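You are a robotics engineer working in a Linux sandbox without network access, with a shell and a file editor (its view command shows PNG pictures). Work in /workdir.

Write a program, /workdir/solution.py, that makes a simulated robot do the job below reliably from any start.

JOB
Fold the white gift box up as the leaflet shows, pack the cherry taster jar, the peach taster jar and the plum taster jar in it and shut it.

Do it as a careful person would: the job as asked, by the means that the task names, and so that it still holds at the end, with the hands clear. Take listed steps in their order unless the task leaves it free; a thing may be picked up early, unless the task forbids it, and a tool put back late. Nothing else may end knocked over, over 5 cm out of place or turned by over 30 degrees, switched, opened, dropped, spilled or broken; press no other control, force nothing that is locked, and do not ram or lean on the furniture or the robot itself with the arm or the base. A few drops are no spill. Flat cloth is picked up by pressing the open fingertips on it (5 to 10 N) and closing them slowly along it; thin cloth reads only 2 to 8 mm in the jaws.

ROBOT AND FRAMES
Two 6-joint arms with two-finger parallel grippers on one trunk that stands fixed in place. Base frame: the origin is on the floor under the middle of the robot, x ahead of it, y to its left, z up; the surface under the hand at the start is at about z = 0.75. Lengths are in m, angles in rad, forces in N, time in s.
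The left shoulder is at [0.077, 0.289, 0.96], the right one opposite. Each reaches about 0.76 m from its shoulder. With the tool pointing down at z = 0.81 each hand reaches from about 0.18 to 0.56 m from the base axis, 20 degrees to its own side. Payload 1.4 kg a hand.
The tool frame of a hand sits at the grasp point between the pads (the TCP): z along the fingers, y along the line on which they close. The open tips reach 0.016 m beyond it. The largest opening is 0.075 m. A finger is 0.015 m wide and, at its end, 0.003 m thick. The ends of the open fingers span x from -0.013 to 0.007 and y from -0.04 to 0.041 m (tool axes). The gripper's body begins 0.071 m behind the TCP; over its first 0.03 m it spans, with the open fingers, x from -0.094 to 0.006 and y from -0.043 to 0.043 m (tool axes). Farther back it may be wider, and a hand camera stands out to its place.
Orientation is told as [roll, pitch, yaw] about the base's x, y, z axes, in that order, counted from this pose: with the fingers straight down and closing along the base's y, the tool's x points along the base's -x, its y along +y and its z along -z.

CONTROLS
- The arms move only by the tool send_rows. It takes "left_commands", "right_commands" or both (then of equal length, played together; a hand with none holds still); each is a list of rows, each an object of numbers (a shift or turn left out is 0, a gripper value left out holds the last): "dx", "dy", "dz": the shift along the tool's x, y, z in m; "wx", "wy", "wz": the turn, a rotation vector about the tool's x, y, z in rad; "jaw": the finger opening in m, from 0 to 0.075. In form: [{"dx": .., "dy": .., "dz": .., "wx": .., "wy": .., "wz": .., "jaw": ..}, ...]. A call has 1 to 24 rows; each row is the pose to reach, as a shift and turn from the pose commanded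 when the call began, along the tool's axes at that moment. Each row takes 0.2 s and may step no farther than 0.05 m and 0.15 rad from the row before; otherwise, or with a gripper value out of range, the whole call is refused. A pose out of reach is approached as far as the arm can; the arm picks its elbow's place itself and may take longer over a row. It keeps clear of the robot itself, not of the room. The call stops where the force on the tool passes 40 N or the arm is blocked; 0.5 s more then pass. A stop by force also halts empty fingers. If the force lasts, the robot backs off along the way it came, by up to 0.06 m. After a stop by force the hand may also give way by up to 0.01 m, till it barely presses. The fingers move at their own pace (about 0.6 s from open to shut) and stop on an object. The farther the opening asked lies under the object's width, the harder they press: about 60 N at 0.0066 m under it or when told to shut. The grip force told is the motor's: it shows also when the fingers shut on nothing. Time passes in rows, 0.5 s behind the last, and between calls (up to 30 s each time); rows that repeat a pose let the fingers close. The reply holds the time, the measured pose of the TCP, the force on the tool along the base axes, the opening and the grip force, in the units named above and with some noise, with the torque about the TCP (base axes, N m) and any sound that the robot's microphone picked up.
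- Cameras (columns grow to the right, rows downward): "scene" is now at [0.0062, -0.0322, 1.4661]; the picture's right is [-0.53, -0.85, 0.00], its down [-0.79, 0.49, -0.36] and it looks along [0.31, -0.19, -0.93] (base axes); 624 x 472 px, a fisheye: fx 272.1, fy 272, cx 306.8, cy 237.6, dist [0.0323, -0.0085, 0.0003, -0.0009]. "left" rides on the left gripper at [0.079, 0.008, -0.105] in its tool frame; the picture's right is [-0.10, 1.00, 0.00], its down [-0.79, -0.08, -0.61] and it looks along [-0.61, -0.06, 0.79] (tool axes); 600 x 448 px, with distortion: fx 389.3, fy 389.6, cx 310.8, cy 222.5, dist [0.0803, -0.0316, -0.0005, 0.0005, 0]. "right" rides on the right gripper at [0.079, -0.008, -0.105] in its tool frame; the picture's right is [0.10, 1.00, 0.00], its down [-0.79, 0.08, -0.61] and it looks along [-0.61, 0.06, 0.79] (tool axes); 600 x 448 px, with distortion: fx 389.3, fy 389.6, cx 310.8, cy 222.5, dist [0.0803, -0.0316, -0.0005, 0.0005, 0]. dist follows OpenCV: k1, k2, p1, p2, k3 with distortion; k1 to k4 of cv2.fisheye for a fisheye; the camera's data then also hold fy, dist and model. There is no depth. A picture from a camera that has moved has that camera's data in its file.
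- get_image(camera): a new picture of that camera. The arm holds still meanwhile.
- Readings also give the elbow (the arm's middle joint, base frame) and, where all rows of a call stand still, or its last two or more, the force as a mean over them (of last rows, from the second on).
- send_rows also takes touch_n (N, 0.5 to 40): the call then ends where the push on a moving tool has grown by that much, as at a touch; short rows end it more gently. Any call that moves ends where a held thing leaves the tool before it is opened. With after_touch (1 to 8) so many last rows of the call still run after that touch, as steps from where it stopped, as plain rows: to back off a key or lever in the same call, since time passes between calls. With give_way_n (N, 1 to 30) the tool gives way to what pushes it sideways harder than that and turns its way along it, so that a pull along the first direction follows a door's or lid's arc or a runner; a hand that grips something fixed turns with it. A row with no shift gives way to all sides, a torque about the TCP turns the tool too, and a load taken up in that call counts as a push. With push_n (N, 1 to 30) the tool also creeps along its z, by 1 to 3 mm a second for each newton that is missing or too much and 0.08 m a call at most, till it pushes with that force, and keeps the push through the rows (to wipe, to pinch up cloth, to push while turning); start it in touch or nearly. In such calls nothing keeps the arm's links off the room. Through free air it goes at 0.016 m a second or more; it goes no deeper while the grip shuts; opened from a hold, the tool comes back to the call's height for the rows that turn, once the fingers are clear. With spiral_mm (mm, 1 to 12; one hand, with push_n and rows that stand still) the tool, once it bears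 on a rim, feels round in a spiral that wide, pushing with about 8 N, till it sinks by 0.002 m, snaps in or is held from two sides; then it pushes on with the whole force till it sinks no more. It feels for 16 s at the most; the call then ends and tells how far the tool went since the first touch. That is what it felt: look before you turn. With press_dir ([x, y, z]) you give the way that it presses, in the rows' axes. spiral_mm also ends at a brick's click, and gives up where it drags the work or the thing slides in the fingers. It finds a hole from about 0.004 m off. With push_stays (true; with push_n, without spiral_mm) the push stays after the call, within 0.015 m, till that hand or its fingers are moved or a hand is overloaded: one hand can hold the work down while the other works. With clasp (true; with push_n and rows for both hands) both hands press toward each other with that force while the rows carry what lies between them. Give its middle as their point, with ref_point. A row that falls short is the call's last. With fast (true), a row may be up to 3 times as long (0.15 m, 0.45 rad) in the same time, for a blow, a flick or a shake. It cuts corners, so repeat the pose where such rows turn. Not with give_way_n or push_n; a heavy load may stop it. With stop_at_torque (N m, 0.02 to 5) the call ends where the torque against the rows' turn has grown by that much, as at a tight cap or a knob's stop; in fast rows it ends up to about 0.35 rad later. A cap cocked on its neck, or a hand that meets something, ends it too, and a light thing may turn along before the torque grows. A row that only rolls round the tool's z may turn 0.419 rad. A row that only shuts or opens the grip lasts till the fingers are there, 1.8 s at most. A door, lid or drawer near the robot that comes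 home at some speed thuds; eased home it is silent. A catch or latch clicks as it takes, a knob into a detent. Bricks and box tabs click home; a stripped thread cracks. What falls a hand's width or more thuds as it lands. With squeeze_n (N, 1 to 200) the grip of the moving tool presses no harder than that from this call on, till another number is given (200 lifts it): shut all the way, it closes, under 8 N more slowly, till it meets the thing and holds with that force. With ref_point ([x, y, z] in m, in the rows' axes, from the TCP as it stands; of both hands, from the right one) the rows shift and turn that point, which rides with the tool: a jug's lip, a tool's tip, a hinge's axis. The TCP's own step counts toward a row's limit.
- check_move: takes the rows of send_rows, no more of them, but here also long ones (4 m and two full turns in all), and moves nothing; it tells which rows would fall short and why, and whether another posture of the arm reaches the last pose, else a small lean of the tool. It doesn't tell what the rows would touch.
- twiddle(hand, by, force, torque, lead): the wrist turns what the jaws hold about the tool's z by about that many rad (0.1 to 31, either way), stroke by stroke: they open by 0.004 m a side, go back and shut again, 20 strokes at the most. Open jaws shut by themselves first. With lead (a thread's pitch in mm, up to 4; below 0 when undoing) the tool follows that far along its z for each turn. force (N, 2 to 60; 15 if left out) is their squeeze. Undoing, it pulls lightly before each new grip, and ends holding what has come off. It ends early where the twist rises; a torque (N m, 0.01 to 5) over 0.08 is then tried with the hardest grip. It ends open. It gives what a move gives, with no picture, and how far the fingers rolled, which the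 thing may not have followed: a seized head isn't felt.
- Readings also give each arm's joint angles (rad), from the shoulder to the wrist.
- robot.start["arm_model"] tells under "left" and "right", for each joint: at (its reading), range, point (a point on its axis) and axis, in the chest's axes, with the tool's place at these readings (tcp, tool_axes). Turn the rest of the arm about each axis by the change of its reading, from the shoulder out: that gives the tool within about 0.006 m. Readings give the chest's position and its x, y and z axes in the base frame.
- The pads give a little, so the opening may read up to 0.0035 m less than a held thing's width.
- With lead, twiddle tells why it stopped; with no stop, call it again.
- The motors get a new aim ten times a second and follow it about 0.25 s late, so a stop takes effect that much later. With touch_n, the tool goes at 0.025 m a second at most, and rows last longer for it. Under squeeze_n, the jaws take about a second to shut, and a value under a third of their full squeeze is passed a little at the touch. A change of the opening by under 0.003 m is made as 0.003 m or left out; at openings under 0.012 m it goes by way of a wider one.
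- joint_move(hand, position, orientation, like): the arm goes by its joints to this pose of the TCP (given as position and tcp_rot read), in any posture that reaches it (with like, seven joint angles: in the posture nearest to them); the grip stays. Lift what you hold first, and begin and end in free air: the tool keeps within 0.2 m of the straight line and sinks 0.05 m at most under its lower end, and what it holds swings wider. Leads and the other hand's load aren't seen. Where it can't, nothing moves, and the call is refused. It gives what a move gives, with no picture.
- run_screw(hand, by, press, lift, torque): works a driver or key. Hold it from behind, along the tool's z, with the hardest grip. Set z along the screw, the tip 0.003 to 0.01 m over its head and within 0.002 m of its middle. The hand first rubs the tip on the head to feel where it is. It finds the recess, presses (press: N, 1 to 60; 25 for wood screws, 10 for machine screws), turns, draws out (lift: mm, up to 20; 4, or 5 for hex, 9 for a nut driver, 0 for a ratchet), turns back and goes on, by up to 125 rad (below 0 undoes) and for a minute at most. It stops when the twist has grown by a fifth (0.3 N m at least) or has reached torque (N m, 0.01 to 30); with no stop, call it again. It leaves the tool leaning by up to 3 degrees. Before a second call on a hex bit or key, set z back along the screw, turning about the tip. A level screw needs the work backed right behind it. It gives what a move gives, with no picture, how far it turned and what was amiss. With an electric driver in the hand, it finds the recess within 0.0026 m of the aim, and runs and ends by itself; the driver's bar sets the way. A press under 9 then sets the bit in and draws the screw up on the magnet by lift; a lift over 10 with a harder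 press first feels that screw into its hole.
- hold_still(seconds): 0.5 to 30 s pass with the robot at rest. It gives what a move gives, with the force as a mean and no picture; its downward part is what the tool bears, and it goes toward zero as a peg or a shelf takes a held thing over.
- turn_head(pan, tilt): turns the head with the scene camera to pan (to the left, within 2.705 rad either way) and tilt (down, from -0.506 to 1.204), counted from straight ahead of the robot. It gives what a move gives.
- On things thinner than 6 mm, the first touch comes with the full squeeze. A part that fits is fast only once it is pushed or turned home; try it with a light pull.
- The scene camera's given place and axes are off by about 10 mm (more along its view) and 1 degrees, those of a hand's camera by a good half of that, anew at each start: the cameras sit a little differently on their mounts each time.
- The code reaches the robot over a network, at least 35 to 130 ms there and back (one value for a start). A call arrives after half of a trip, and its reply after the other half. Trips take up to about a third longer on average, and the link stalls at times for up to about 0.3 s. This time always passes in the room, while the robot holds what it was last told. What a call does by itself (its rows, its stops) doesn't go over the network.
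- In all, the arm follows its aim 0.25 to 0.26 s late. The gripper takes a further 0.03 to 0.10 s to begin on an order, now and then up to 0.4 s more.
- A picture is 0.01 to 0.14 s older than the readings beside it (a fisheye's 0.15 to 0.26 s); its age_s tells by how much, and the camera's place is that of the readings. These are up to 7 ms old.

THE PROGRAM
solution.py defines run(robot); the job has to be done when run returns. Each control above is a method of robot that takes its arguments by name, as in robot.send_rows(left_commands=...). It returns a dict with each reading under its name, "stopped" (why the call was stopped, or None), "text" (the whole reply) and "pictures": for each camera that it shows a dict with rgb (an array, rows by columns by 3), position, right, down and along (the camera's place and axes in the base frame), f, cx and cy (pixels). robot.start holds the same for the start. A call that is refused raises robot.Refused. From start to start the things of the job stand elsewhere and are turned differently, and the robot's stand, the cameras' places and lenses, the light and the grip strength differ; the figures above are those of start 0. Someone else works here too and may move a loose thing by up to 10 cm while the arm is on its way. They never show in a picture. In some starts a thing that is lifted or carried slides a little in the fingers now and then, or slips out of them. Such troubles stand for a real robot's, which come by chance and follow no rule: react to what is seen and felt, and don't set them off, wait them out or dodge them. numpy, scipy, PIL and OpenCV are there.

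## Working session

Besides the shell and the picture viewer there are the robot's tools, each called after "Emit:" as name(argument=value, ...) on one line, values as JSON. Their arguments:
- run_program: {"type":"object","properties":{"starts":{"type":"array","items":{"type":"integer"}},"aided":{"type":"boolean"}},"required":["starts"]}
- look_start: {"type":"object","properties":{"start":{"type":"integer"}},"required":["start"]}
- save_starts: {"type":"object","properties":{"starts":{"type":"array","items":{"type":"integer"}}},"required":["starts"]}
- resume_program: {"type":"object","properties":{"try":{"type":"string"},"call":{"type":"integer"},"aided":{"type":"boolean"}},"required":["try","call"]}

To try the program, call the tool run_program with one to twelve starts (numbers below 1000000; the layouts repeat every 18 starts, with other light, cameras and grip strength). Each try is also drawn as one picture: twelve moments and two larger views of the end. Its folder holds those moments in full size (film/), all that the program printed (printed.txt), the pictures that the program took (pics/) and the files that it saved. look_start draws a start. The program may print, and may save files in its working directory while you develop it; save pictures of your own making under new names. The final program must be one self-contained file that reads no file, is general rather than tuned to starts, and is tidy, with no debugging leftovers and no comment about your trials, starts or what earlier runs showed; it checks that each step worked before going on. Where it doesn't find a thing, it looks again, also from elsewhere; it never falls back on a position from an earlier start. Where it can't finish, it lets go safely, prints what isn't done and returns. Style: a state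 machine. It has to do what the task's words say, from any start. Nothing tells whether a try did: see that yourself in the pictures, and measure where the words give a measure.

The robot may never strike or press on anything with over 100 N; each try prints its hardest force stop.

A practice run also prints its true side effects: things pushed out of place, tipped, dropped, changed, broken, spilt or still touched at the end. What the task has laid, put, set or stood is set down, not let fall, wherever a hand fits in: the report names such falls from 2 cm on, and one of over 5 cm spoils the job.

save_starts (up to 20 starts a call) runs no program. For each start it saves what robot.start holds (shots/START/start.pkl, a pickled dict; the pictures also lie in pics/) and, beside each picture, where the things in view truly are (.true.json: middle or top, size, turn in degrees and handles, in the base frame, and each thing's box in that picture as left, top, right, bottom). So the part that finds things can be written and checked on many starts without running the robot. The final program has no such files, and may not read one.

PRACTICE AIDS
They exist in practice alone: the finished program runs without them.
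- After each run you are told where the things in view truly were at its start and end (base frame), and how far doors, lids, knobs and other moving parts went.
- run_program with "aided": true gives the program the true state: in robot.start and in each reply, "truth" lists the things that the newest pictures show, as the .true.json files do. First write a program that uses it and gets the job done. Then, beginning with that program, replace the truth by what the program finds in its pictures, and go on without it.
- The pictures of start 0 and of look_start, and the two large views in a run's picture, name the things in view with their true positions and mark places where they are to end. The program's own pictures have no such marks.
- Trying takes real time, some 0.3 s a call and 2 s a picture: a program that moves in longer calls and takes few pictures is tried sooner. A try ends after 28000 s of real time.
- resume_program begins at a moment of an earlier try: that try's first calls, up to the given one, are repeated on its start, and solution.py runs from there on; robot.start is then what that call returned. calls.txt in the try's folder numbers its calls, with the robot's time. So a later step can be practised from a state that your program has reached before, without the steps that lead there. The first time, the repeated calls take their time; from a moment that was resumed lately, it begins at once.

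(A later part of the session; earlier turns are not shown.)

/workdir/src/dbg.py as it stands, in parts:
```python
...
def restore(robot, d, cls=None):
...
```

```bash
cd /workdir && cat src/jobs.py src/dbg.py exp/e24.py; cat mk.sh go.sh show.sh
```

```text
LID_PARTS = ("lid", "tuck", ("wing", 1), ("wing", -1))
ALONG_WALL = (-80, 80)


def pry_job(box):
    return Press(box, "back", ALONG_WALL, (60, 100), vec(0, -3, -21)), Pry(box, 10.5)


def raise_front_job(box):
    return (Press(box, "floor", ALONG_WALL, (-25, 10), vec(0, -2, -21)),
            Sweep(box, "front", [ALONG_WALL, (-105, -98)], [ALONG_WALL, (-102, -98)], 70, early=True))


def raise_back_job(box):
    return (Press(box, "floor", ALONG_WALL, (-30, 20), -20 * EZ),
            Sweep(box, "back", [(-100, 100), (170, 258)], [(-75, 75), (140, 250)], 110, touched=LID_PARTS))


def crease_back_job(box):
    stops = []
    for back, along, down in ((80, 0.7, 3), (105, 1.3, 5), (130, 1.3, 7), (156, 0.5, 9), (125, 0.5, 3), (90, 0, 1)):
        state = box.flat().folded({"back": back, "lid": 8 if down > 1 else 2})
        stops.append((state, vec(0, -along, -down), state.spot("lid", 0, 126, 0), 15 * (down == 9)))
    return (Pinch(box, LID_PARTS, (-110, 110), (150, 210), (-np.pi, 0), stops),)


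def crease_front_job(box):
    return (Press(box, "floor", ALONG_WALL, (15, 45), vec(0, -3.5, -21)),
            Sweep(box, "front", [ALONG_WALL, (-105, -98)], [ALONG_WALL, (-102, -96)], 168, 2.2))


def ear_job(box, wall, side):
    return Press(box, "floor", ALONG_WALL, (-35, 35), -20 * EZ), Stroke(box, (wall + " ear", side), 160)


def pinch_front(box, states, downs, xs=(-72, 72)):
    stops = [(state, -down * EZ, None, 0) for state, down in zip(states, downs)]
    return (Pinch(box, ("front",), xs, (-92, -80), (0.6, np.pi - 0.6), stops),)


def carry_job(box, stops):
    flat = box.flat()
    states = [flat.at(raised(stop, 28 * MM)) for stop in stops]
    if box["front"] < 60:
        states = [(state, 0 * EZ, None, 0) for state in states] + [(flat.at(stops[-1]), -EZ, None, 0)]
        return (Pinch(box, LID_PARTS, (-110, 110), (150, 250), (-np.pi, 0), states),)
    states += [flat.at(stops[-1]).folded({"front": a}) for a in (90, 86)]
    return pinch_front(box, states, [0] * len(stops) + [1.5, 1.5])


def tilt_job(box, side):
    outer = ("outer", side)
    angles = list(np.linspace(box[outer], 62, 4)[1:]) + [30]
    states = [box.folded({outer: a, "front": 86}).flat(outer) for a in angles] + [box.folded({outer: 30, "front": a}).flat() for a in (90, 86)]
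    return pinch_front(box, states, [3.5, 4, 4.5, 1, 1, 1], sorted((side * 25, side * 72)))


def right_back_job(box):
    stops = [(box.flat().folded({"back": a, "lid": box["lid"] + extra}), -EZ, None, 0) for a, extra in ((93, 10), (86, 0))]
    return (Pinch(box, LID_PARTS, (-110, 110), (150, 250), (-np.pi, 0), stops),)


def roll_job(box, side):
    return Press(box, "floor", sorted((-side * 70, side * 10)), (-30, 30), -18 * EZ), Roll(box, side)


np.set_printoptions(precision=3, suppress=True, linewidth=220)
SHORT = {'front wall': 'front', 'back wall': 'back', 'lid': 'lid', 'tuck flap': 'tuck'}
for _s, _l in (('left', -1), ('right', 1)):
    for _a, _b in (('front ear', 'front ear'), ('back ear', 'back ear'), ('outer wall', 'outer'), ('wall top', 'top'), ('inner wall', 'inner'), ('lid wing', 'wing')):
        SHORT[_s + ' ' + _a] = (_b, _l)
TRUE = {}


def short(name):
    if isinstance(name, str):
        return {'front': 'F', 'back': 'B', 'lid': 'L', 'tuck': 'TK'}.get(name, name)
    return 'lr'[name[1] > 0] + {'front ear': 'fe', 'back ear': 'be', 'outer': 'O', 'top': 'T', 'inner': 'I', 'wing': 'W'}[name[0]]


def truth(r):
    cur = {}
    tr = r.get('truth') or []
    for t in (tr['things'] if isinstance(tr, dict) else tr):
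        n = t['name'].replace('white gift box', '').strip()
        cur[SHORT.get(n, n or 'box')] = t
    TRUE.update(cur)
    return cur


def true_box():
    b = TRUE['box']
    return Box(on_table(b['centre'][0], b['centre'][1], b['yaw'] * DEG), [TRUE.get(p.name, {'now': 0})['now'] * DEG for p in PANELS])


def state_text(r):
    cur = truth(r)
    b = cur.get('box')
    s = ' '.join('%s=%d' % (short(k), round(cur[k]['now'])) for k in SHORT.values() if k in cur and abs(cur[k]['now']) > 2.4)
    return s + (' (%d %d y%d t%d)' % (*np.round(np.array(b['centre'][:2]) * 1000), b['yaw'], b['tilt']) if b else '')


def box_text(box):
    s = ' '.join('%s=%d' % (short(p.name), round(box[p.name])) for p in PANELS[1:] if abs(box[p.name]) > 1.4)
    return s + ' box(%.3f %.3f %.3f y%d t%d)' % (*box.T[:3, 3], round(heading(box.T) / DEG), round(np.arccos(min(box.T[2, 2], 1)) / DEG))


def note(rig, tag, arm=None, B=None):
    r = rig.reply
    s = ''
    if arm is not None:
        Bi = np.eye(4) if B is None else inv(B)
        s = '%s %d,%d,%d F %d,%d,%d g%d' % (arm.side[0], *np.round(apply(Bi @ arm.tool, TIP) * 1000), *np.round(Bi[:3, :3] @ arm.push()), round(arm.gap * 1000))
    extra = [l for l in r['text'].split('\n') if l and not l.startswith(('stops so', 'left_', 'right_', 'clock', 'chest', 'head', 'left joints', 'right joints'))]
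    print('%d %s %s | %s %s' % (r['clock'], tag, s, state_text(r), ' '.join(extra)[:200]))


VERBOSE = True
import pickle, base64, zlib, time


class Counted:
    def __init__(self, robot, start=None, n=0):
        self.robot, self.n, self.start, self.Refused = robot, n, start or robot.start, robot.Refused

    def __getattr__(self, name):
        f = getattr(self.robot, name)
        def call(**k):
            self.n += 1
            r = f(**k)
            truth(r)
            return r
        return call


def checkpoint(c, **more):
    start = {k: v for k, v in c.rig.robot.start.items() if k in ('arm_model', 'chest axes', 'chest position') or k.startswith(('left_', 'right_'))}
    start['pictures'] = {k: dict(v, rgb=np.zeros(v['rgb'].shape[:2]+(0,), np.uint8)) for k, v in c.rig.robot.start['pictures'].items()}
    d = dict(start=start, n=c.rig.robot.n, arms=[(a.error, a.aim, a.jaw, a.reading, a.gap) for a in c.arms], scene=c.rig.scene_error, box=(c.box.T, c.box.angles),
             things=[(s.seat, s.half, s.top) for s in c.things], table=c.table, true=dict(TRUE), more=more)
    pickle.dump(d, open('cp%d.pkl' % d['n'], 'wb'))


def restore(robot, d, cls=None):
    if isinstance(d, str):
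        d = pickle.loads(zlib.decompress(base64.b64decode(d)))
    c = (cls or Cell)(Counted(robot, d['start'], d['n']))
    for a, v in zip(c.arms, d['arms']):
        a.error, a.aim, a.jaw, a.reading, a.gap = v
    for a in c.arms: a.lens.size = np.array([600, 448])
    c.rig.scene_error, c.box, c.table = d['scene'], Box(*d['box']), d['table']
    c.things = [Slab(*seat[:2, 3], heading(seat), *(2 * half), top) for seat, half, top in d['things']]
    c.rig.reply = robot.start
    TRUE.update(d['true'])
    c.more = d['more']
    return c


def explain(ch, limit=0.8):
    job, arms = ch.job, ch.arms
    x = ch.x[None]; seats = on_table(*x[:, -3:].T); keys = job.keys(x)
    flaws = job.rooms(arms, x)[1]
    out = ['%s cost %.1f room %.2f flaws %.1f seat %.1f' % (arms[0].side[0], ch.cost, ch.room, (flaws ** 2).sum(), cost_of(job.cell.seat_lack(seats))[0])]
    centres, now = [], {}
    for h, (arm, ks) in enumerate(zip(arms, keys)):
        q, give, room = job.reach(arm, seats, ks)
        if room.min() < limit: out.append('%d.%d %s %.1f' % (h, room.argmin() % len(ks), ['lee', 'aimlee', 'lag', 'table', 'jump'][room.argmin() // len(ks)], room.min()))
        centres.append(both_balls(arm, q, np.array([[k.jaw] for k in ks]), give))
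        r = room_among(centres[-1][0], job.cell.obstacles)[:, 0]
        if r.min() < limit: out.append('%d.%d obst %.1f b%d' % (h, r.min(1).argmin(), r.min(), r.min(0).argmin()))
    for h, (m, part) in enumerate(zip(job.motions, np.split(x.T, job.cuts))):
        if min([9] + [r[0] for r in m.rooms(*part)]) < limit: out.append('%d own' % h)
    for moment in moments(keys):
        for hand, i in moment.items(): now[hand] = keys[hand][i], centres[hand][:, i]
        box = keys[hand][i].box or box
        for h, (k, at) in now.items():
            r = room_at(at[0], box, seats, k.touched, k.depth)[0]
            if r.min() < limit and (h == hand or r.min() < 0.6): out.append('%d.%d box(h%d) %.1f b%d' % (hand, i, h, r.min(), r.argmin()))
        if len(now) == 2:
            r = room_between(now[0][1], now[1][1]).min()
            if r < limit: out.append('%d.%d arms %.1f' % (hand, i, r))
    print('  ' + '; '.join(out)[:300]); print('  x', ' '.join('%.2f' % v if abs(v) < 10 else '%d' % v for v in ch.x))


def aided_look(c, names=()):
    sights = c.glance(names)
    t = TRUE['box']
    angles = true_box().angles
    flat = Box(np.eye(4), angles)
    tilt = flat.folded({'back': t['tilt']}).flat('back').T if t['tilt'] else np.eye(4)
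    seat = on_table(*(np.array(t['centre'][:2]) + c.more['gauge'][:2] - (turn(t['yaw'] * DEG * EZ) @ tilt[:3, 3])[:2]), t['yaw'] * DEG + c.more['gauge'][2])
    guess = Box(seat @ tilt, angles)
    r = fit(guess, sights, [0.02, 0.02, 0.02, 0.004, 0.004, 0.002], np.full(len(PANELS), 0.015), [np.repeat([0.004, 0.001], 3)] * len(sights), (8, 5, 3, 2))
    c.box = r.box
    pickle.dump(dict(guess=(guess.T, guess.angles), fit=(r.box.T, r.box.angles), sights=[(s.view.__dict__, s.T, s.hidden > 0) for s in sights]), open('look%d.pkl' % c.rig.robot.n, 'wb'))
    print('look %d: %s share %.2f off %s' % (c.rig.robot.n, box_text(c.box), r.share, np.round(difference(r.box.T, guess.T) * [57, 57, 57, 1000, 1000, 1000], 1)))


def do(c, name, make, roam=0.18, names=()):
    for _ in range(3):
        t0 = time.time(); ch = Job(c, *make(c.box)).best()
        print(name, '%.0fs' % (time.time() - t0)); explain(ch)
        if ch.room > 0.5 and ch.cost < 40: break
        far = Job(c, *make(c.box)).best(roam); explain(far)
        if far.room < 0.5 and far.cost > ch.cost - 5:
            if ch.room > 0.1: break
            raise Trouble('no plan')
        (c.carry_to if c.box['back'] > 35 else c.drag_to)(far.seat); aided_look(c)
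    ok = c.perform(ch)
    if not ok: print('STOPPED')
    aided_look(c, names); checkpoint(c, **c.more)
def run(robot):
    global VERBOSE
    c=restore(robot,BLOB); VERBOSE=1
    for press in (1.6,3.0):
        def job(box):
            return (Press(box, "floor", ALONG_WALL, (15, 45), vec(0, -3.5, -21)),
            Sweep(box, "front", [ALONG_WALL, (-105, -98)], [ALONG_WALL, (-102, -96)], 168, press))
        ch=Job(c,*job(c.box)).best(); explain(ch)
        c.perform(ch); aided_look(c)
#!/bin/bash
# mk.sh experiment.py [checkpoint.pkl]
cd /workdir; cat src/kin.py src/cam.py src/geo.py src/track.py src/find.py src/plan.py src/rig.py src/step.py src/motions.py src/jobs.py src/cal.py src/cell.py src/dbg.py $1 > solution.py
[ -n "$2" ] && python3 -c "
import sys,zlib,base64
print('BLOB=%r'%base64.b64encode(zlib.compress(open('$2','rb').read())).decode())" >> solution.py
python3 -m py_compile solution.py
#!/bin/bash
# go.sh exp run [call]: build with the run's checkpoint (latest if no call)
cd /workdir; d=$(ls -d runs/$2_*|head -1); n=${3:-$(ls $d | grep -o '^cp[0-9]*' | tr -d cp | sort -n | tail -1)}
./mk.sh exp/$1.py $d/cp$n.pkl && echo "$d call $n"
#!/bin/bash
cat $(ls -d /workdir/runs/* | tail -1)/printed.txt | cut -c1-${1:-220}
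```

```bash
cd /workdir && cat src/plan.py src/rig.py
```

```text
# ---------------------------------------------------------------- room to move

# Balls (x, z or x, y, z, then radius) that fill a finger and the rest of a hand, in the tool frame.
FINGER = np.array([(-3.5, 13.5, 2), (3.5, 13.5, 2), (-10, 6, 2.5), (3.5, 6, 2.5), (-17, -3, 3), (-7, -3, 3), (3, -3, 3),
                   (-26, -13, 4), (-12, -13, 4), (2, -13, 4), (-37, -24, 6), (-18, -24, 6), (0, -24, 6),
                   (-55, -38, 8), (-37, -38, 8), (-19, -38, 8), (-2, -38, 8),
                   (-88, -54, 12), (-67, -52, 12), (-45, -54, 12), (-23, -54, 12), (-2, -54, 12)]) * MM
BODY = np.array([(x, y, -76, 19) for x in (-80, -44, -8) for y in (-28, 0, 28)]
                + [(-44, 0, -110, 33), (-44, 0, -150, 34), (0, 0, -122, 9), (22, 0, -122, 9), (44, 0, -122, 9),
                   (84, 0, -112, 27)]) * MM
HAND = np.vstack([np.c_[FINGER[:, 0], s * FINGER[:, 2], FINGER[:, 1:]] for s in (1, -1)] + [BODY])
OPENING = np.outer(np.repeat([0.5, -0.5, 0], [len(FINGER), len(FINGER), len(BODY)]), EY)
RADII = np.r_[HAND[:, 3], np.array([37, 40] + [42] * 10 + [45]) * MM].astype(np.float32)
DEPTH = np.r_[TIP[2] - HAND[:, 2], [0.2] * 4]
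OUTER = len(DEPTH)
NEED = np.clip(2 * MM + 0.08 * DEPTH, 2 * MM, 14 * MM).astype(np.float32)
COARSE = np.flatnonzero((RADII > 7 * MM) | (RADII < 2.2 * MM))


def balls(arm, q, jaw, base=None):
    """The centres of the balls that fill an arm, from its fingertips back to its foot."""
    T, P, axes = arm.chain.forward(q)
    foot, shoulder, elbow, wrist, bend = np.moveaxis(P, -2, 0)[:5]
    back, steps = np.cross(unit(wrist - elbow), axes[..., 2, :]), np.linspace(0, 1, 5)
    links = [2 * bend - apply(T, arm.chain.wrist), bend] + [wrist + t * (elbow - wrist + back * 50 * MM) for t in steps]
    links += [elbow + t * (shoulder - elbow) for t in steps] + [foot]
    hand = apply(T, HAND[:, :3] + np.asarray(jaw)[..., None, None] * OPENING)
    centres = np.concatenate([hand, np.stack(links, -2)], -2).astype(np.float32)
    return apply((arm.base() if base is None else base).astype(np.float32), centres)


def both_balls(arm, q, jaw, give=0):
    """An arm's balls as they truly lie and as the robot is told; both must keep clear of the other arm's."""
    return np.array([balls(arm, q, jaw), balls(arm, q - arm.bend(q) + give, jaw, np.eye(4))])


def standing(arm):
    return both_balls(arm, arm.q[None], arm.gap, arm.chain.inverse(arm.aim)[0] - arm.chain.inverse(arm.reading)[0])


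class Slab:
    """An obstacle: an upright block."""

    def __init__(self, x, y, yaw, length, width, top):
        self.seat, self.half, self.top = on_table(x, y, yaw), np.array([length, width]) / 2, top
        self.back = inv(self.seat).astype(np.float32)

    def distance(self, pts):
        """How far points (3 by n) are from the block."""
        d = self.back[:3, :3] @ pts + self.back[:3, 3:]
        d[:2] = abs(d[:2]) - self.half[:, None]
        d[2] -= self.top
        return np.sqrt((np.maximum(d, 0) ** 2).sum(0)) + np.minimum(d.max(0), 0)


ROBOT_BODY = [Slab(0, 0, 0, 0.32, 0.84, 0.15), Slab(0, 0, 0, 0.12, 0.12, 0.8)]


def columns(pts):
    return np.ascontiguousarray(pts.reshape(-1, 3).T, np.float32)


def gap_among(pts, obstacles):
    flat = columns(pts)
    return np.min([slab.distance(flat) for slab in obstacles], 0).reshape(pts.shape[:-1])


# A room is a clearance in units of its need: 1 is the least that is comfortable.

def room_at(centres, box, seat, touched=(), depth=0):
    """The outer balls' room at the box; the fingers' ends may touch some panels."""
    local = apply(inv(seat).astype(np.float32), centres[:, :OUTER])
    gap = box.distance(columns(local), touched, np.tile(DEPTH < depth, len(local)))
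    return (gap.reshape(-1, OUTER) - RADII[:OUTER]) / NEED


def room_among(centres, obstacles):
    return (gap_among(centres[..., :OUTER, :], obstacles) - RADII[:OUTER]) / (NEED + 6 * MM)


def room_between(a, b):
    """The room of one arm's coarse balls from the other arm."""
    a, b, radii = a[..., COARSE, :], b[..., COARSE, :], RADII[COARSE]
    squares = -2 * a @ np.swapaxes(b, -1, -2)
    squares += (a * a).sum(-1)[..., None] + 1e-6
    squares += (b * b).sum(-1)[..., None, :]
    gaps = np.sqrt(squares, out=squares)
    gaps -= radii[:, None]
    return (gaps.min(-2).min(0) - radii) / (14 * MM)


def free_room(arm, q, jaw, other, box, obstacles):
    """The rooms of an arm's postures among all that stands still."""
    centres = both_balls(arm, q, jaw)
    near = np.minimum(room_at(centres[0], box.local(), box.seat()), room_among(centres[0], obstacles))
    return np.c_[near, room_between(standing(other), centres)]


def lack(room):
    """Shortfalls for rooms: a mild one below 1.6 and a steep one below 0.8."""
    return np.concatenate([1.6 - room, 4 * (0.8 - room)], -1)


def cost_of(shortfalls):
    return (np.maximum(shortfalls, 0) ** 2).sum(-1)


def newton_step(value, slope, damping, least, most):
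    """The bounded, damped step that does most for linearised shortfalls."""
    near = value > -0.3 * abs(slope).sum(1)
    value, slope = value[near], slope[near]
    step, held = np.zeros(len(least)), np.zeros(len(least), bool)
    for share in (1, 0.6, 0.6, 0.6, 0.5, 0.5):
        active = value + slope @ step > 0
        pull = slope[active].T @ (value + slope @ step)[active] + damping * step
        held = ((step <= least) & (pull > 0)) | ((step >= most) & (pull < 0))
        step = np.clip(step - share * np.linalg.solve(slope[active].T @ slope[active] + np.diag(damping + 1e9 * held), pull), least, most)
    return step


def descend(shortfalls, x, lo, hi, rounds):
    """Lower the cost from each row of x; every round goes on with only so many of the best."""
    span = hi - lo
    probes = np.vstack([np.zeros(len(span)), np.diag(span)[span > 0] * 1e-3])
    tries = [dict(cost=np.inf, next=row, damping=1.0) for row in x]
    for count in rounds:
        tries = sorted(tries, key=lambda t: t["cost"])[:count]
        values = shortfalls(np.vstack([t["next"] + probes for t in tries])).reshape(len(tries), len(probes), -1)
        for t, value in zip(tries, values):
            cost = cost_of(value[0])
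            t["damping"] *= 0.5 if cost < t["cost"] else 5
            if cost < t["cost"]:
                t.update(cost=cost, x=t["next"], value=value[0], slope=(value[1:] - value[0]).T / 1e-3)
            least, most = ((bound - t["x"])[span > 0] / span[span > 0] for bound in (lo, hi))
            step = newton_step(t["value"], t["slope"], t["damping"] * (20 * t["cost"] + 5), least, most)
            t["next"] = t["x"] + step @ probes[1:] / 1e-3
    best = min(tries, key=lambda t: t["cost"])
    return best["x"], best["cost"]


def route(arm, goal, jaw, other, box, obstacles):
    """Joint angles that lead an arm through free air to a goal, or None."""
    start, t = arm.q, np.linspace(0, 1, 9)[1:, None]

    def judge(vias):
        stops = np.concatenate([np.tile(start, (len(vias), 1, 1)), vias.reshape(-1, 2, 6), np.tile(goal, (len(vias), 1, 1))], 1)
        legs = np.diff(stops, axis=1)
        q = stops[:, :-1, None] + t * legs[:, :, None]
        room = free_room(arm, q.reshape(-1, 6), jaw, other, box, obstacles).reshape(len(vias), -1)
        length = (legs * [2, 2, 2, 1, 1, 0.7]).reshape(len(vias), -1)
        return np.c_[2 * lack(room), 0.3 * (4 - room), length, -length], room.min(1)

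    lo, hi = np.tile(arm.chain.lo + 0.15, 2), np.tile(arm.chain.hi - 0.15, 2)
    least = min(0.4, free_room(arm, np.array([start, goal]), jaw, other, box, obstacles).min() - 0.3)
    vias = straight = np.r_[(2 * start + goal) / 3, (start + 2 * goal) / 3]
    for spread, enough in ((0.3, 3), (0.7, least), (1.2, least)):
        if judge(vias[None])[1][0] > enough:
            break
        tries = np.clip(straight + spread * RANDOM.normal(size=(40, 12)), lo, hi)
        tries = tries[np.argsort(cost_of(judge(tries)[0]))]
        vias = descend(lambda x: judge(x)[0], tries, lo, hi, [2] * 2 + [1] * 5)[0]
    return np.vstack([vias.reshape(2, 6), goal]) if judge(vias[None])[1][0] > least else None


def tool_turn(lean_x, lean_y, roll):
    """A tool rolled about the vertical, its fingers then swung toward x and y by these angles."""
    return turn(vec(lean_y, -lean_x, 0)) @ turn(vec(0, 0, roll)) @ DOWN


def placed(R, p, point=TIP):
    """The tool pose that has a point of the tool at p."""
    return pose(R, p - rotate(R, point))


def backed(T, distance):
    return shifted(T, -np.asarray(distance)[..., None] * T[..., :3, 2])


GAZE = unit([-0.42, 0, 0.91])


def viewpoints(arm, target, distance, count):
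    """Random reachable postures whose camera has the target in the clear part of its picture."""
    R = tool_turn(*RANDOM.uniform(-1.1, 1.1, (2, count)), RANDOM.uniform(-np.pi, np.pi, count))
    q, leeway = arm.solve(placed(R, target, arm.mount[:3, 3] + GAZE * RANDOM.uniform(*distance, (count, 1))))
    return q[leeway > 0.15]


# ---------------------------------------------------------------- the robot

class Rig:
    """Moves the arms along paths of true joint angles, and takes pictures."""

    def __init__(self, robot):
        self.robot = robot
        self.arms = [Arm(robot.start, side) for side in ("left", "right")]
        self.scene_error = np.zeros(6)
        self.reply = robot.start

    def other(self, arm):
        return self.arms[arm is self.arms[0]]

    def take(self, reply):
        self.reply = reply
        for arm in self.arms:
            arm.read(reply)
        return reply

    def rows(self, ways, speed):
        """For each arm its pose and opening in every row, along straight lines between the aims of its joints."""
        stops = np.arange(len(next(iter(ways.values()))))
        along = lambda way, t: np.stack([np.interp(t, stops, k) for k in way.T], -1)
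        t, steps = np.linspace(0, stops[-1], 16 * stops[-1] + 1), []
        for arm, way in ways.items():
            fine = along(way, t)
            T = arm.chain.forward(fine[:, :6])[0]
            steps += [norm(np.diff(T[:, :3, 3], axis=0)) / (0.2 * speed),
                      norm(rotvec(T[1:, :3, :3] @ np.swapaxes(T[:-1, :3, :3], 1, 2))) / min(0.13, 1.2 * speed),
                      np.abs(np.diff(fine[:, :6], axis=0)).max(1) / 0.16, np.abs(np.diff(fine[:, 6])) / 0.02]
        count = np.r_[0, np.cumsum(np.max(steps, 0) + 1e-6)]
        t = np.interp(np.linspace(0, count[-1], int(count[-1]) + 2)[1:], count, t)
        paths = {arm: along(way, t) for arm, way in ways.items()}
        return {arm: list(zip(arm.chain.forward(path[:, :6])[0], path[:, 6])) for arm, path in paths.items()}

    def move_together(self, motions, speed=0.18, rest=0, dwell=0, **options):
        """Take arms through joint angles, leaning on the soft joints so that the fingertips exert given loads."""
        ways = {}
        for arm, (qs, jaws, loads) in motions.items():
            aims = np.vstack([arm.chain.inverse(arm.aim)[0], qs - arm.bend(qs) + arm.give(qs, loads)])
            ways[arm] = np.c_[aims, np.r_[arm.jaw, np.broadcast_to(jaws, len(qs))]]
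        steps = {arm: rows + rows[-1:] * rest for arm, rows in self.rows(ways, speed).items()}
        while any(steps.values()):
            commands, before = {}, {}
            for arm, rows in steps.items():
                before[arm] = [arm.aim] + [T for T, _ in rows]
                back, sent, last = inv(arm.aim), [], rows[-1][1]
                for arm.aim, jaw in rows[:24]:
                    D = back @ arm.aim
                    sent.append(dict(zip(("dx", "dy", "dz", "wx", "wy", "wz"), map(float, np.r_[D[:3, 3], rotvec(D[:3, :3])]))))
                    if abs(jaw - arm.jaw) > 4 * MM or (jaw == last and jaw != arm.jaw):
                        sent[-1]["jaw"] = arm.jaw = float(np.clip(jaw, 0, WIDE))
                commands[arm.side + "_commands"] = sent
                del rows[:24]
            if self.take(self.robot.send_rows(**commands, **options))["stopped"]:
                for arm in motions:
                    arm.aim = arm.reading
                return False
            short = re.search(r"out of reach.*?row (\d+)", self.reply["text"])
            if short:
                for arm in motions:
                    arm.aim, arm.astray = before[arm][int(short[1]) - 1], True
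                return False
        if dwell:
            self.take(self.robot.hold_still(seconds=dwell))
        return True

    def settle(self, arm):
        """In free air, tell an arm its pose anew if a row has fallen short."""
        if arm.astray:
            T, angles = arm.reading, self.reply[arm.side + "_joint angles"]
            turned = Rotation.from_matrix(T[:3, :3] @ DOWN).as_euler("xyz")
            try:
                self.take(self.robot.joint_move(hand=arm.side, position=T[:3, 3].tolist(), orientation=turned.tolist(), like=list(angles)))
                arm.aim, arm.astray = T, False
            except self.robot.Refused:
                pass

    def move(self, arm, qs, jaws=None, **options):
        return self.move_together({arm: (np.atleast_2d(qs), arm.jaw if jaws is None else jaws, np.zeros(6))}, **options)

    def sight(self, arm=None):
        """A picture from a hand's camera, or from the scene camera, with the camera's true pose."""
        name = arm.side if arm else "scene"
        self.picture = self.robot.get_image(camera=name)
        view = View(self.picture["pictures"][name])
        T = arm.camera(view.T) if arm else nudged(view.T, self.scene_error)
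        return Sight(view, T, np.vstack([np.c_[balls(a, a.q, a.gap), RADII] for a in self.arms]))
```

```bash
cd /workdir && cat src/cell.py src/cal.py exp/e15.py
```

```text
class Trouble(Exception):
    """A step could not be carried out as planned."""


class Cell:
    """The robot at its table, and what it knows of the things there."""

    def __init__(self, robot):
        self.rig = Rig(robot)
        self.arms = self.rig.arms
        self.box = Box(on_table(0.4, 0.15, 0))
        self.things = []

    @property
    def obstacles(self):
        return ROBOT_BODY + self.things

    def travel(self, arm, goal, jaw=None, keep_other=True):
        """Bring an arm to joint angles through free air."""
        jaw = arm.jaw if jaw is None else jaw
        for _ in range(3):
            self.rig.settle(arm)
            way = route(arm, goal, max(jaw, arm.gap), self.rig.other(arm), self.box, self.obstacles)
            if way is None and not keep_other:
                self.park(self.rig.other(arm))
                return self.travel(arm, goal, jaw)
            if way is None:
                raise Trouble("no free way for the %s arm" % arm.side)
            self.rig.move(arm, way, jaw)
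            if abs(arm.q - goal).max() < 0.04:
                return
            arm.astray = True
        raise Trouble("the %s arm is held up" % arm.side)

    def park(self, arm):
        side = np.sign(arm.chain.point[0, 1])
        self.travel(arm, arm.solve(pose(turn(side * 0.6 * EZ) @ DOWN, [0.25, side * 0.43, TABLE + 0.24]))[0])

    def inside_table(self, pts):
        """How far inside the table's near and right edges points lie."""
        return rotate(inv(self.table), pts - self.table[:3, 3])[..., :2].min(-1)

    def seat_lack(self, seats):
        """What speaks against seats for the box: their distance, and things or the table's edge too near its panels."""
        now = self.box.seat()
        away = np.c_[seats[:, :2, 3] - now[:2, 3], 0.05 * (seats[:, :2, 0] - now[:2, 0])] / 0.12
        pts = apply(seats, np.vstack(self.box.local().corners()))
        room = np.c_[gap_among(pts, self.obstacles) / (15 * MM), self.inside_table(pts[:, :4]) / (20 * MM)]
        return np.c_[away, -away, lack(room) * (abs(away).max() > 1e-5)]

    def perform(self, choice):
        """Play a plan's keys; tells whether the hands got through them."""
        seat, begun = self.box.seat(), set()
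        joints = [arm.solve(seat @ np.array([key.T for key in keys]))[0] for arm, keys in zip(choice.arms, choice.keys)]

        first, second = choice.arms
        if len(joints) == 1 or room_between(both_balls(first, joints[0], WIDE), standing(second)).min() < 1.5:
            self.park(second)

        def manner(moment):
            hand, i = min(moment.items())
            pace = choice.keys[hand][i].pace
            return list(moment), pace, i == 0, i * (bool(pace["rest"]) or VERBOSE > 1)

        for (hands, pace, arriving, _), group in groupby(moments(choice.keys), manner):
            group, motions = list(group), {}
            for hand in hands:
                arm, steps = choice.arms[hand], [moment[hand] for moment in group]
                keys = [choice.keys[hand][i] for i in steps]
                if arriving:
                    self.travel(arm, joints[hand][0], keys[0].jaw, keep_other=bool(begun))
                    begun.add(hand)
                else:
                    motions[arm] = joints[hand][steps], [key.jaw for key in keys], np.array([key.load(seat) for key in keys])
            done = not motions or self.rig.move_together(motions, **pace)
            if VERBOSE and motions: note(self.rig, 'key %d' % steps[-1], arm, seat)
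            if not done:
                self.withdraw([choice.arms[hand] for hand in sorted(begun, reverse=True)])
                return False
            if keys[-1].box:
                self.box = keys[-1].box.at(seat @ keys[-1].box.T)
        return True

    def withdraw(self, arms):
        """Stop pushing, let go, and draw the hands back along their fingers."""
        for arm in arms:
            T = arm.tool
            q = arm.solve(np.array([T, T, raised(backed(T, 50 * MM), 10 * MM)]))[0]
            self.rig.move(arm, q, [arm.jaw] + [min(arm.gap + 16 * MM, WIDE) * (arm.gap > 1.5 * MM)] * 2, speed=0.08)

    def drag_to(self, goal):
        """Slide the lying box toward a seat, as far as two hands can take it at once."""
        seat = self.box.seat()
        shift, spin = goal[:2, 3] - seat[:2, 3], wrap(heading(goal) - heading(seat))
        for share in min(1, 1.0 / (abs(spin) + 1e-6)) * np.array([1, 0.5]):
            stops = [inv(seat) @ on_table(*seat[:2, 3] + t * shift, heading(seat) + t * spin) for t in np.linspace(0, share, 4)]
            choice = Job(self, Drag(self.box, stops), Drag(self.box, stops)).best()
            if VERBOSE: print('  drag share %.2f cost %.1f room %.2f' % (share, choice.cost, choice.room), choice.x)
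            if choice.room > 0.5:
                return self.perform(choice)
        raise Trouble("the box can't be slid")

    def carry_to(self, goal):
        """Lift the box by its front wall and set it down on a seat, or on the way there."""
        seat = self.box.seat()
        shift, spin = goal[:2, 3] - seat[:2, 3], wrap(heading(goal) - heading(seat))
        for share in (1, 0.5):
            stops = [inv(seat) @ on_table(*seat[:2, 3] + t * shift, heading(seat) + t * spin) for t in np.linspace(0, share, 3 + int(2 * abs(spin)))]
            choice = Job(self, *carry_job(self.box, stops)).best()
            if VERBOSE: explain(choice)
            if choice.room > 0.5:
                return self.perform(choice)
        raise Trouble("the box can't be carried")

    def viewpoint(self, arm, names, avoid=()):
        """A posture from which a hand's camera shows much of the box, and of some panels above all."""
        target = self.box.spot("floor", 0, 15, 30) + 0.02 * RANDOM.normal(size=(4000, 3))
        q = viewpoints(arm, target, (0.28, 0.36), len(target))
        other = self.rig.other(arm)
        side = np.sign(arm.chain.point[0, 1]) * (balls(arm, q, arm.jaw)[:, :OUTER, 1] - self.box.T[1, 3])
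        q = q[side.min(1) > -0.05][:150]
        q = q[free_room(arm, q, arm.jaw, other, self.box, self.obstacles).min(1) > 4]
        if not len(q):
            return None
        q = q[np.argsort(norm((q - arm.q) * [2, 2, 2, 1, 1, 0.7]) + RANDOM.random(len(q)))[:25]]
        weights = np.array([3 if p.name in names else 0.5 for p in PANELS])
        eyes = arm.tool_at(q) @ arm.mount
        worth = [weights @ np.sqrt(np.bincount(visible_edges(self.box, arm.lens, T)[0], minlength=len(PANELS))) for T in eyes]
        return q[np.argmax(worth)]

    def glance(self, names=()):
        """Pictures of the box from both hands and from the head."""
        sights = []
        for arm in sorted(self.arms, key=lambda arm: -arm.tool[2, 3]):
            goal = self.viewpoint(arm, names)
            if goal is None:
                self.park(arm)
            else:
                self.travel(arm, goal, keep_other=True)
                sights.append(arm)
        return [self.rig.sight(arm) for arm in sights + [None]]

    def survey_table(self):
        """Find the blank, the tray, the table's edges and the leaflet in a picture of the scene camera."""
        sight = self.rig.sight()
        table = find_table(sight)[1]
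        (share, blank), tray, foot = find_blank(sight), find_tray(sight)[1], find_leaflet(sight, table)[1]
        self.table = table
        self.things = [Slab(*tray[:2, 3], heading(tray), *TRAY[:2], 45 * MM),
                       Slab(*apply(foot, [LEAFLET[1] / 2, 0, 0])[:2], heading(foot), *LEAFLET[[1, 0, 2]])]
        return sight, Box(blank)

    def align_scene(self):
        sight = self.rig.sight()
        result = fit(self.box, [sight], np.zeros(6), np.zeros(len(PANELS)), [np.repeat([0.02, 0.015], 3)], (12, 8, 4, 3, 2))
        self.rig.scene_error = difference(result.cameras[0], sight.view.T)
        return result

    def calibrate(self):
        survey = Survey(self.arms, self.box)
        for arm in self.arms:
            target = apply(self.box.T, RANDOM.uniform([-0.1, -0.03, 0], [0.1, 0.12, 0], (5000, 3)))
            q = viewpoints(arm, target, (0.24, 0.33), len(target))
            q = q[free_room(arm, q, WIDE, self.rig.other(arm), self.box, self.obstacles).min(1) > 4]
            chosen = [q[norm(q - np.median(q, 0)).argmin()]]
            while len(chosen) < 14:
                chosen.append(q[norm((q[:, None] - chosen) * [2, 2, 2, 1, 1, 0.7]).min(1).argmax()])
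            for goal in chosen:
                self.travel(arm, goal, WIDE)
                if survey.add(arm, self.rig.sight(arm)) and len(survey.shots[arm]) in (1, 3):
                    survey.solve()
                if len(survey.shots[arm]) == 9:
                    break
            if len(survey.shots[arm]) < 5:
                raise Trouble("the %s camera doesn't find the blank" % arm.side)
            survey.solve()
            survey.add_fingertips(arm)
            self.park(arm)
        misfit = survey.solve()
        self.box = survey.box
        return survey, misfit


# ---------------------------------------------------------------- calibration against the flat blank

FINGERTIPS = lambda gap: np.array([[5.7 * MM, s * (gap / 2 + 1.8 * MM), 15.1 * MM] for s in (1, -1)])


def find_fingertip(grey, guess):
    """The pixel of a dark finger's point against a brighter ground, or None."""
    u, v = guess.round().astype(int)
    crop = cv2.resize(grey[v - 32:v + 40, u - 40:u + 40], None, fx=4, fy=4, interpolation=cv2.INTER_CUBIC)
    dark = crop < (np.percentile(crop, 3) + np.percentile(crop, 70)) / 2
    label, stats = cv2.connectedComponentsWithStats(dark.astype(np.uint8))[1:3]
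    k = 1 + stats[1:, cv2.CC_STAT_AREA].argmax()
    top = stats[k, cv2.CC_STAT_TOP]
    row = np.flatnonzero(label[min(top + 20, len(label) - 1)] == k)
    if top == 0 or not 30 < len(row) < 75:
        return None
    return np.array([row.mean() + 0.5, top]) / 4 - 0.5 + [u - 40, v - 32]


class Survey:
    """Pictures of the flat blank from both hands, and the arm errors and blank's place that explain them."""

    def __init__(self, arms, box):
        self.arms, self.guess = arms, np.r_[box.T[:2, 3], heading(box.T)]
        self.place = self.guess
        self.shots = {arm: [] for arm in arms}
        self.tips = {}

    @property
    def box(self):
        return Box(on_table(*self.place))

    def add(self, arm, sight):
        """Measure a camera's pose against the blank; tells whether the blank was found."""
        box, fixed = self.box, (np.zeros(6), np.zeros(len(PANELS)))
        wide = len(self.shots[arm]) < 3
        result = fit(box, [sight], *fixed, [np.repeat([0.06, 0.012], 3)], (40, 24, 12, 6, 3) if wide else (16, 8, 4))
        if result:
            sight.T = result.cameras[0]
            result = fit(box, [sight], *fixed, [np.repeat([0.1, 0.03], 3)], (3, 2))
        if not result or result.share < 0.65 or result.found.sum() < 45:
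            return False
        weight = np.linalg.cholesky(np.linalg.inv(result.cov[-6:, -6:] + np.diag(np.repeat([0.0015, 0.0005], 3) ** 2))).T
        self.shots[arm].append((sight.view, inv(box.T) @ result.cameras[0], weight))
        return True

    def add_fingertips(self, arm):
        views = [shot[0] for shot in self.shots[arm]]
        grey = np.max([view.rgb.mean(2) for view in views], 0).astype(np.float32)
        found = [find_fingertip(grey, guess) for guess in views[0].project(FINGERTIPS(arm.gap), arm.mount)]
        if all(px is not None for px in found):
            self.tips[arm] = views[0], FINGERTIPS(arm.gap), np.array(found)

    def misfit(self, x):
        self.place = x[:3]
        parts = [(x[:3] - self.guess) / [0.015, 0.015, 0.03]]
        for arm, error in zip(self.arms, x[3:].reshape(2, -1)):
            arm.error = error
            parts.append((error - Arm.USUAL) / Arm.SPREAD)
            if self.shots[arm]:
                views, relative, weights = zip(*self.shots[arm])
                seen, told = on_table(*self.place) @ np.array(relative), arm.camera(np.array([view.T for view in views]))
                gaps = np.c_[rotvec(seen[:, :3, :3] @ inv(told)[:, :3, :3]), seen[:, :3, 3] - told[:, :3, 3]]
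                parts.append((np.array(weights) @ gaps[:, :, None]).ravel())
            if arm in self.tips:
                view, points, pixels = self.tips[arm]
                parts.append((view.project(points, arm.mount) - pixels).ravel() / 0.5)
        return np.concatenate(parts)

    def solve(self):
        """Update the arms' errors and the blank's place; gives the mean misfit."""
        x = np.r_[self.place, self.arms[0].error, self.arms[1].error]
        scale = np.r_[0.01, 0.01, 0.01, Arm.SPREAD, Arm.SPREAD]
        x = least_squares(self.misfit, x, x_scale=scale, loss="soft_l1", f_scale=2.5, max_nfev=8).x
        return np.abs(self.misfit(x)).mean()
def run(robot):
    c=Cell(Counted(robot)); rig=c.rig; L,R=c.arms
    truth(robot.start)
    rig.take(rig.robot.turn_head(pan=0.15,tilt=1.2))
    for a in (R,L): c.park(a)
    s,c.box=c.survey_table()
    print(box_text(c.box))
    survey,misfit=c.calibrate()
    r=c.align_scene()
    print('misfit %.2f'%misfit,box_text(c.box),[len(v) for v in survey.shots.values()],len(survey.tips),'cpu %.0f'%time.process_time(),rig.scene_error,r.share)
    s,b=c.survey_table(); print(box_text(b))
    checkpoint(c)
```

```bash
cd /workdir && cat src/track.py src/find.py; ls runs; ls runs/038_start2; cat exp/e22.py exp/e23.py
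```

```text
# ---------------------------------------------------------------- following the box in pictures

def edge_samples(step=5 * MM):
    """Points along the panels' outlines: panel, place, outward normal and whether the edge is cut."""
    rows = []
    for k, p in enumerate(PANELS):
        corners = p.outline
        sense = np.sign(cv2.contourArea(corners.astype(np.float32), True))
        for i, (a, b) in enumerate(zip(corners, np.roll(corners, -1, 0))):
            length = np.linalg.norm(b - a)
            n = int(length / step + 0.2)
            for t in (np.arange(n) + 0.5) / max(n, 1):
                rows.append((k, *(a + t * (b - a)), *(sense * np.array([b[1] - a[1], a[0] - b[0]]) / length), i not in p.creases))
    rows = np.array(rows, float)
    return rows[:, 0].astype(int), rows[:, 1:3], rows[:, 3:5], rows[:, 5] > 0


def lineage():
    """Which creases move which panel."""
    moves = np.zeros((len(PANELS), len(PANELS)), bool)
    for k, p in enumerate(PANELS[1:], 1):
        moves[k] = moves[INDEX[p.parent]]
        moves[k, k] = True
    return moves


EDGE_PANEL, EDGE_POINT, EDGE_NORMAL, EDGE_CUT = edge_samples()
MOVES = lineage()


def first_hit(frames, eye, pts):
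    """For rays from the eye through points: the nearest panel met, and how far along (1 is at the point)."""
    nearest, which = np.full(len(pts), np.inf), np.full(len(pts), -1)
    for k, (p, F) in enumerate(zip(PANELS, frames)):
        origin, rays = (eye - F[:3, 3]) @ F[:3, :3], (pts - eye) @ F[:3, :3]
        level = CARD if origin[2] > CARD / 2 else 0.0
        t = (level - origin[2]) / np.where(abs(rays[:, 2]) < 1e-9, 1e-9, rays[:, 2])
        hit = (t > 0) & (t < nearest) & (p.beyond((origin + rays * t[:, None]).T) < 0)
        nearest[hit], which[hit] = t[hit], k
    return nearest, which


def visible_edges(box, view, T):
    """The edge points that a camera at T should show: panel, place, outward direction, and contrast class."""
    frames = box.frames
    eye = T[:3, 3]
    R, p = frames[EDGE_PANEL, :3, :3], frames[EDGE_PANEL, :3, 3]
    height = ((eye - p) * R[:, :, 2]).sum(1) - CARD / 2
    X = np.einsum("nij,nj->ni", R, np.c_[EDGE_POINT, CARD * (height > 0)]) + p
    N = np.einsum("nij,nj->ni", R[:, :, :2], EDGE_NORMAL)
    to_eye = eye - X
    distance = np.linalg.norm(to_eye, axis=1)
    px = view.project(X, T)
    ok = (px > 4).all(1) & (px < view.size - 5).all(1) & (to_eye @ T[:3, 2] < -0.5 * distance * (not view.fisheye) - 0.02)
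    ok[ok] = first_hit(frames, eye, X[ok] - N[ok] * 0.3 * MM)[0] > 1 - 2.5 * MM / distance[ok]
    k, X, N, cut, distance, height = EDGE_PANEL[ok], X[ok], N[ok], EDGE_CUT[ok], distance[ok], height[ok]
    facing = ((eye - X) * N).sum(1) / distance
    sideways = N + (X - eye) / distance[:, None] * facing[:, None]
    sideways /= np.linalg.norm(sideways, axis=1, keepdims=True) + 1e-9
    behind = first_hit(frames, eye, X + sideways * 2.5 * MM)[1]
    broad = abs(height) / distance > 0.15
    strong = broad & ((behind < 0) | (cut & (facing > 0.3)))
    return k[strong], X[strong], N[strong], np.cross(frames[k[strong], :3, 2], N[strong])


class Sight:
    """A picture made ready for finding the card's edges."""

    def __init__(self, view, T, balls):
        self.view, self.T = view, T
        rgb = cv2.GaussianBlur(view.rgb.astype(np.float32), (0, 0), 0.7)
        self.pale = np.log(rgb[..., 2] + 12)
        self.hidden = np.zeros(self.pale.shape, np.float32)
        centres = apply(inv(T), balls[:, :3])
        ring = np.linspace(0, 2 * np.pi, 12, endpoint=False)
        for c, r in zip(centres, balls[:, 3] + 3 * MM):
            if c[2] > 0.3 * norm(c) and norm(c) > 1.2 * r:
                u = unit(np.cross(c, EX))
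                rim = c + r * (np.outer(np.cos(ring), u) + np.outer(np.sin(ring), np.cross(unit(c), u)))
                cv2.fillConvexPoly(self.hidden, np.clip(view.pixels(rim), -2000, 2000).astype(np.int32), 1)

    def profiles(self, px, normals, offsets):
        """How much each place along the normals looks like the end of a white face."""
        at = (px[:, None] + normals[:, None] * offsets[:, None]).astype(np.float32)
        step = normals[:, None].astype(np.float32) * 0.8
        grab = lambda img, p: cv2.remap(img, p[..., 0], p[..., 1], cv2.INTER_LINEAR, borderMode=cv2.BORDER_REPLICATE)
        drop = grab(self.pale, at - step) - grab(self.pale, at + step)
        peak = (drop >= np.roll(drop, 1, 1)) & (drop > np.roll(drop, -1, 1))
        peak[:, [0, -1]] = False
        return np.clip((drop - 0.05) / 0.15, 0, 1) * peak * (grab(self.hidden, at) < 0.5)


def skew_rows(G, X):
    """Rows of the Jacobian for a small turn about the origin and a shift."""
    return np.c_[np.cross(X, G), G]


def fit(box, sights, pose_sd, angle_sd, camera_sd, reach=(24, 12, 6, 3, 2)):
    """Fit the box and the cameras' poses to the edges in some pictures, each held to its prior by a spread."""
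    n = len(PANELS)
    sd = np.r_[pose_sd, angle_sd, np.concatenate(camera_sd)] + 1e-7
    x = np.zeros(len(sd))

    def state(x):
        eyes = [nudged(sight.T, c) for sight, c in zip(sights, x[6 + n:].reshape(-1, 6))]
        return Box(nudged(box.T, x[:6]), box.angles + x[6:6 + n]), eyes

    for span in reach:
        now, eyes = state(x)
        frames = now.frames
        pivots = np.array([apply(F, p.pivot) for F, p in zip(frames, PANELS)])
        axes = np.array([F[:3, :3] @ p.axis for F, p in zip(frames, PANELS)])
        offsets = np.arange(-2 * span - 1, 2 * span + 1.1, 0.25 if span < 4 else 0.5)
        rows, votes, panels = [], [], []
        for i, (sight, T) in enumerate(zip(sights, eyes)):
            k, X, N, along = visible_edges(now, sight.view, T)
            if not len(k):
                continue
            px = sight.view.project(X, T)
            D = np.stack([sight.view.project(X + e * 1e-4, T) - px for e in np.eye(3)], -1) / 1e-4
            tangent = np.einsum("nij,nj->ni", D, along)
            normals = np.c_[tangent[:, 1], -tangent[:, 0]] / (np.linalg.norm(tangent, axis=1, keepdims=True) + 1e-9)
            G = np.einsum("ni,nij->nj", normals, D)
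            sign = np.sign((G * N).sum(1))[:, None]
            normals, G = normals * sign, G * sign
            J = np.zeros((len(k), len(x)))
            J[:, :6] = skew_rows(G, X - now.T[:3, 3])
            J[:, 6:6 + n] = (np.cross(axes[None], X[:, None] - pivots[None]) * G[:, None]).sum(2) * MOVES[k]
            J[:, 6 + n + 6 * i:12 + n + 6 * i] = -skew_rows(G, X - T[:3, 3])
            seen = sight.hidden[px[:, 1].astype(int), px[:, 0].astype(int)] < 0.5
            rows.append(J[seen] * sd)
            votes.append(sight.profiles(px, normals, offsets)[seen])
            panels.append(k[seen])
        if not rows:
            return None
        J, V, k = np.vstack(rows), np.vstack(votes), np.concatenate(panels)
        step = np.zeros(len(x))
        for width in span * np.array([1, 1, 0.8, 0.6, 0.5, 0.4, 0.4]):
            w = V * np.exp(-0.5 * ((offsets - (J @ step)[:, None]) / width) ** 2)
            total = w.sum(1)
            weight = total / (total + 0.15) / (1.5 ** 2 + width ** 2)
            H = (J.T * weight) @ J + np.eye(len(x))
            step = np.linalg.solve(H, J.T @ (weight * (w @ offsets) / (total + 1e-9)) - x / sd)
        x = x + step * sd
    now, eyes = state(x)
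    matched = total > 0.3
    return Fit(now, eyes, np.linalg.inv(H) * np.outer(sd, sd), np.bincount(k, minlength=n), np.bincount(k[matched], minlength=n))


class Fit:
    def __init__(self, box, cameras, cov, expected, found):
        self.box, self.cameras, self.cov, self.expected, self.found = box, cameras, cov, expected, found
        self.sd = np.sqrt(np.diag(cov))
        self.share = found.sum() / max(expected.sum(), 1)


# ---------------------------------------------------------------- finding things from above

def path_samples(corners, step=5 * MM):
    """Points along an anticlockwise path, and its outward normals."""
    points, normals = [], []
    for a, b in zip(np.array(corners[:-1], float), np.array(corners[1:], float)):
        t = np.arange(step / 2, norm(b - a), step) / norm(b - a)
        points += list(a + t[:, None] * (b - a))
        normals += [unit([b[1] - a[1], a[0] - b[0]])] * len(t)
    return np.array(points), np.array(normals)


def blank_outline():
    beside = np.c_[EDGE_POINT + 4 * MM * EDGE_NORMAL].T
    free = np.min([p.beyond(beside) for p in PANELS], 0) > 0
    return EDGE_POINT[free], EDGE_NORMAL[free]


TRAY = np.array([120, 260, 11]) * MM
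LEAFLET = np.array([420, 200, 270]) * MM
BLANK_OUTLINE = blank_outline()
TRAY_OUTLINE = path_samples(TRAY[:2] / 2 * [(-1, -1), (1, -1), (1, 1), (-1, 1), (-1, -1)])
LEAFLET_FOOT = path_samples([(0.08, 0.23), (0, 0.21), (0, -0.21), (0.08, -0.23)])
TABLE_CORNER = path_samples([(0, 0.9), (0, 0), (0.55, 0)], 10 * MM)


class Plan:
    """A picture laid out on a level, as if seen from straight above."""
    STEP = 4 * MM
    XS, YS = np.arange(0.05, 1.0, STEP), np.arange(-0.7, 0.8, STEP)

    def __init__(self, sight, height):
        grid = vec(self.XS[:, None], self.YS, TABLE + height)
        self.red, self.green, self.blue = np.log(np.moveaxis(sight.view.sample(grid, T=sight.T), -1, 0) + np.float32(8))
        self.clear = sight.view.sample(grid, 1 - sight.hidden, sight.T)

    def match(self, feature, contrast, outline, yaws, blur=1.0, allowed=None):
        """The best place of an outline within which a feature is higher than outside, and the share that fits."""
        smooth = cv2.GaussianBlur(feature, (0, 0), blur)
        slope = np.array(np.gradient(smooth)) * 2.5 * blur
        slope *= self.clear / np.maximum(np.hypot(*slope), contrast)
        size = 2 * int(norm(outline[0]).max() / self.STEP) + 5
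        best = -1, None
        for yaw in yaws:
            points, normals = (v @ turn(yaw * EZ)[:2, :2].T for v in outline)
            kernels = np.zeros((size, size, 2), np.float32)
            np.add.at(kernels, tuple((points / self.STEP + size // 2).round().astype(int).T), -normals / len(points))
            score = sum(cv2.filter2D(slope[i], -1, kernels[..., i], borderType=cv2.BORDER_CONSTANT) for i in (0, 1))
            if allowed is not None:
                score *= allowed
            i, j = np.unravel_index(score.argmax(), score.shape)
            if score[i, j] > best[0]:
                best = score[i, j], on_table(self.XS[i], self.YS[j], yaw)
        return best


def find_blank(sight):
    plan = Plan(sight, CARD)
    return plan.match(plan.blue, 0.15, BLANK_OUTLINE, np.arange(-180, 180, 2.5) * DEG, 1.3)


def find_tray(sight):
    plan = Plan(sight, TRAY[2])
    return plan.match(plan.red - plan.green, 0.25, TRAY_OUTLINE, np.arange(-90, 90, 2.5) * DEG)


def find_table(sight):
    """The table's near right corner; the table lies along its x and y."""
    plan = Plan(sight, 0)
    plan.clear[plan.XS < 0.215] *= 0.3
    return plan.match(plan.red - plan.blue, 0.25, TABLE_CORNER, np.arange(-60, 60, 1.5) * DEG, 2)


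def find_leaflet(sight, table):
    """The middle of the leaflet's foot; the leaflet leans along its x."""
    plan = Plan(sight, 0)
    depth = apply(inv(table), vec(plan.XS[:, None], plan.YS, TABLE))[..., 0]
    return plan.match(plan.blue, 0.25, LEAFLET_FOOT, heading(table) + np.arange(-30, 31, 1.5) * DEG, 1.3, (depth > 0.3) & (depth < 0.7))
002_start1
003_start1
004_start16
005_start16
006_start16
007_start14
008_start10
009_start14
010_start1
011_start1
012_start1
013_start1
014_start15
015_start14
016_start14
017_start15
018_start15
019_start15
020_start1
020_start14
020_start15
020_start2
021_start15
022_start2
022_start7
022_start8
023_start0
023_start6
023_start9
024_start2
024_start4
025_start2
026_start2
027_start2
028_start2
029_start2
030_start2
031_start2
032_start2
033_start2
034_start2
035_start2
036_start2
037_start2
038_start2
039_start2
040_start2
041_start2
042_start2
043_start2
calls.txt
cp151.pkl
cp188.pkl
cp201.pkl
film
film.png
look126.pkl
look137.pkl
look151.pkl
look163.pkl
look174.pkl
look188.pkl
look201.pkl
pics
printed.txt
solution.py
def run(robot):
    c=restore(robot,BLOB)
    for wall,side in (('front',-1),('back',-1),('front',1),('back',1)):
        do(c,'ear %s %d'%(wall,side),lambda b:ear_job(b,wall,side))
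def run(robot):
    global VERBOSE
    c=restore(robot,BLOB); VERBOSE=2
    for side in (1,-1):
        do(c,'tilt %d'%side,lambda b:tilt_job(b,side))
    do(c,'roll 1',lambda b:roll_job(b,1))
```

```bash
cd /workdir && cat > exp/e25.py <<'EOF'
def run(robot):
    global VERBOSE
    c=restore(robot,BLOB); VERBOSE=1
    do(c,'crease back',crease_back_job)
    do(c,'crease front',crease_front_job)
EOF
./go.sh e25 038 151
```

```text
runs/038_start2 call 151
```

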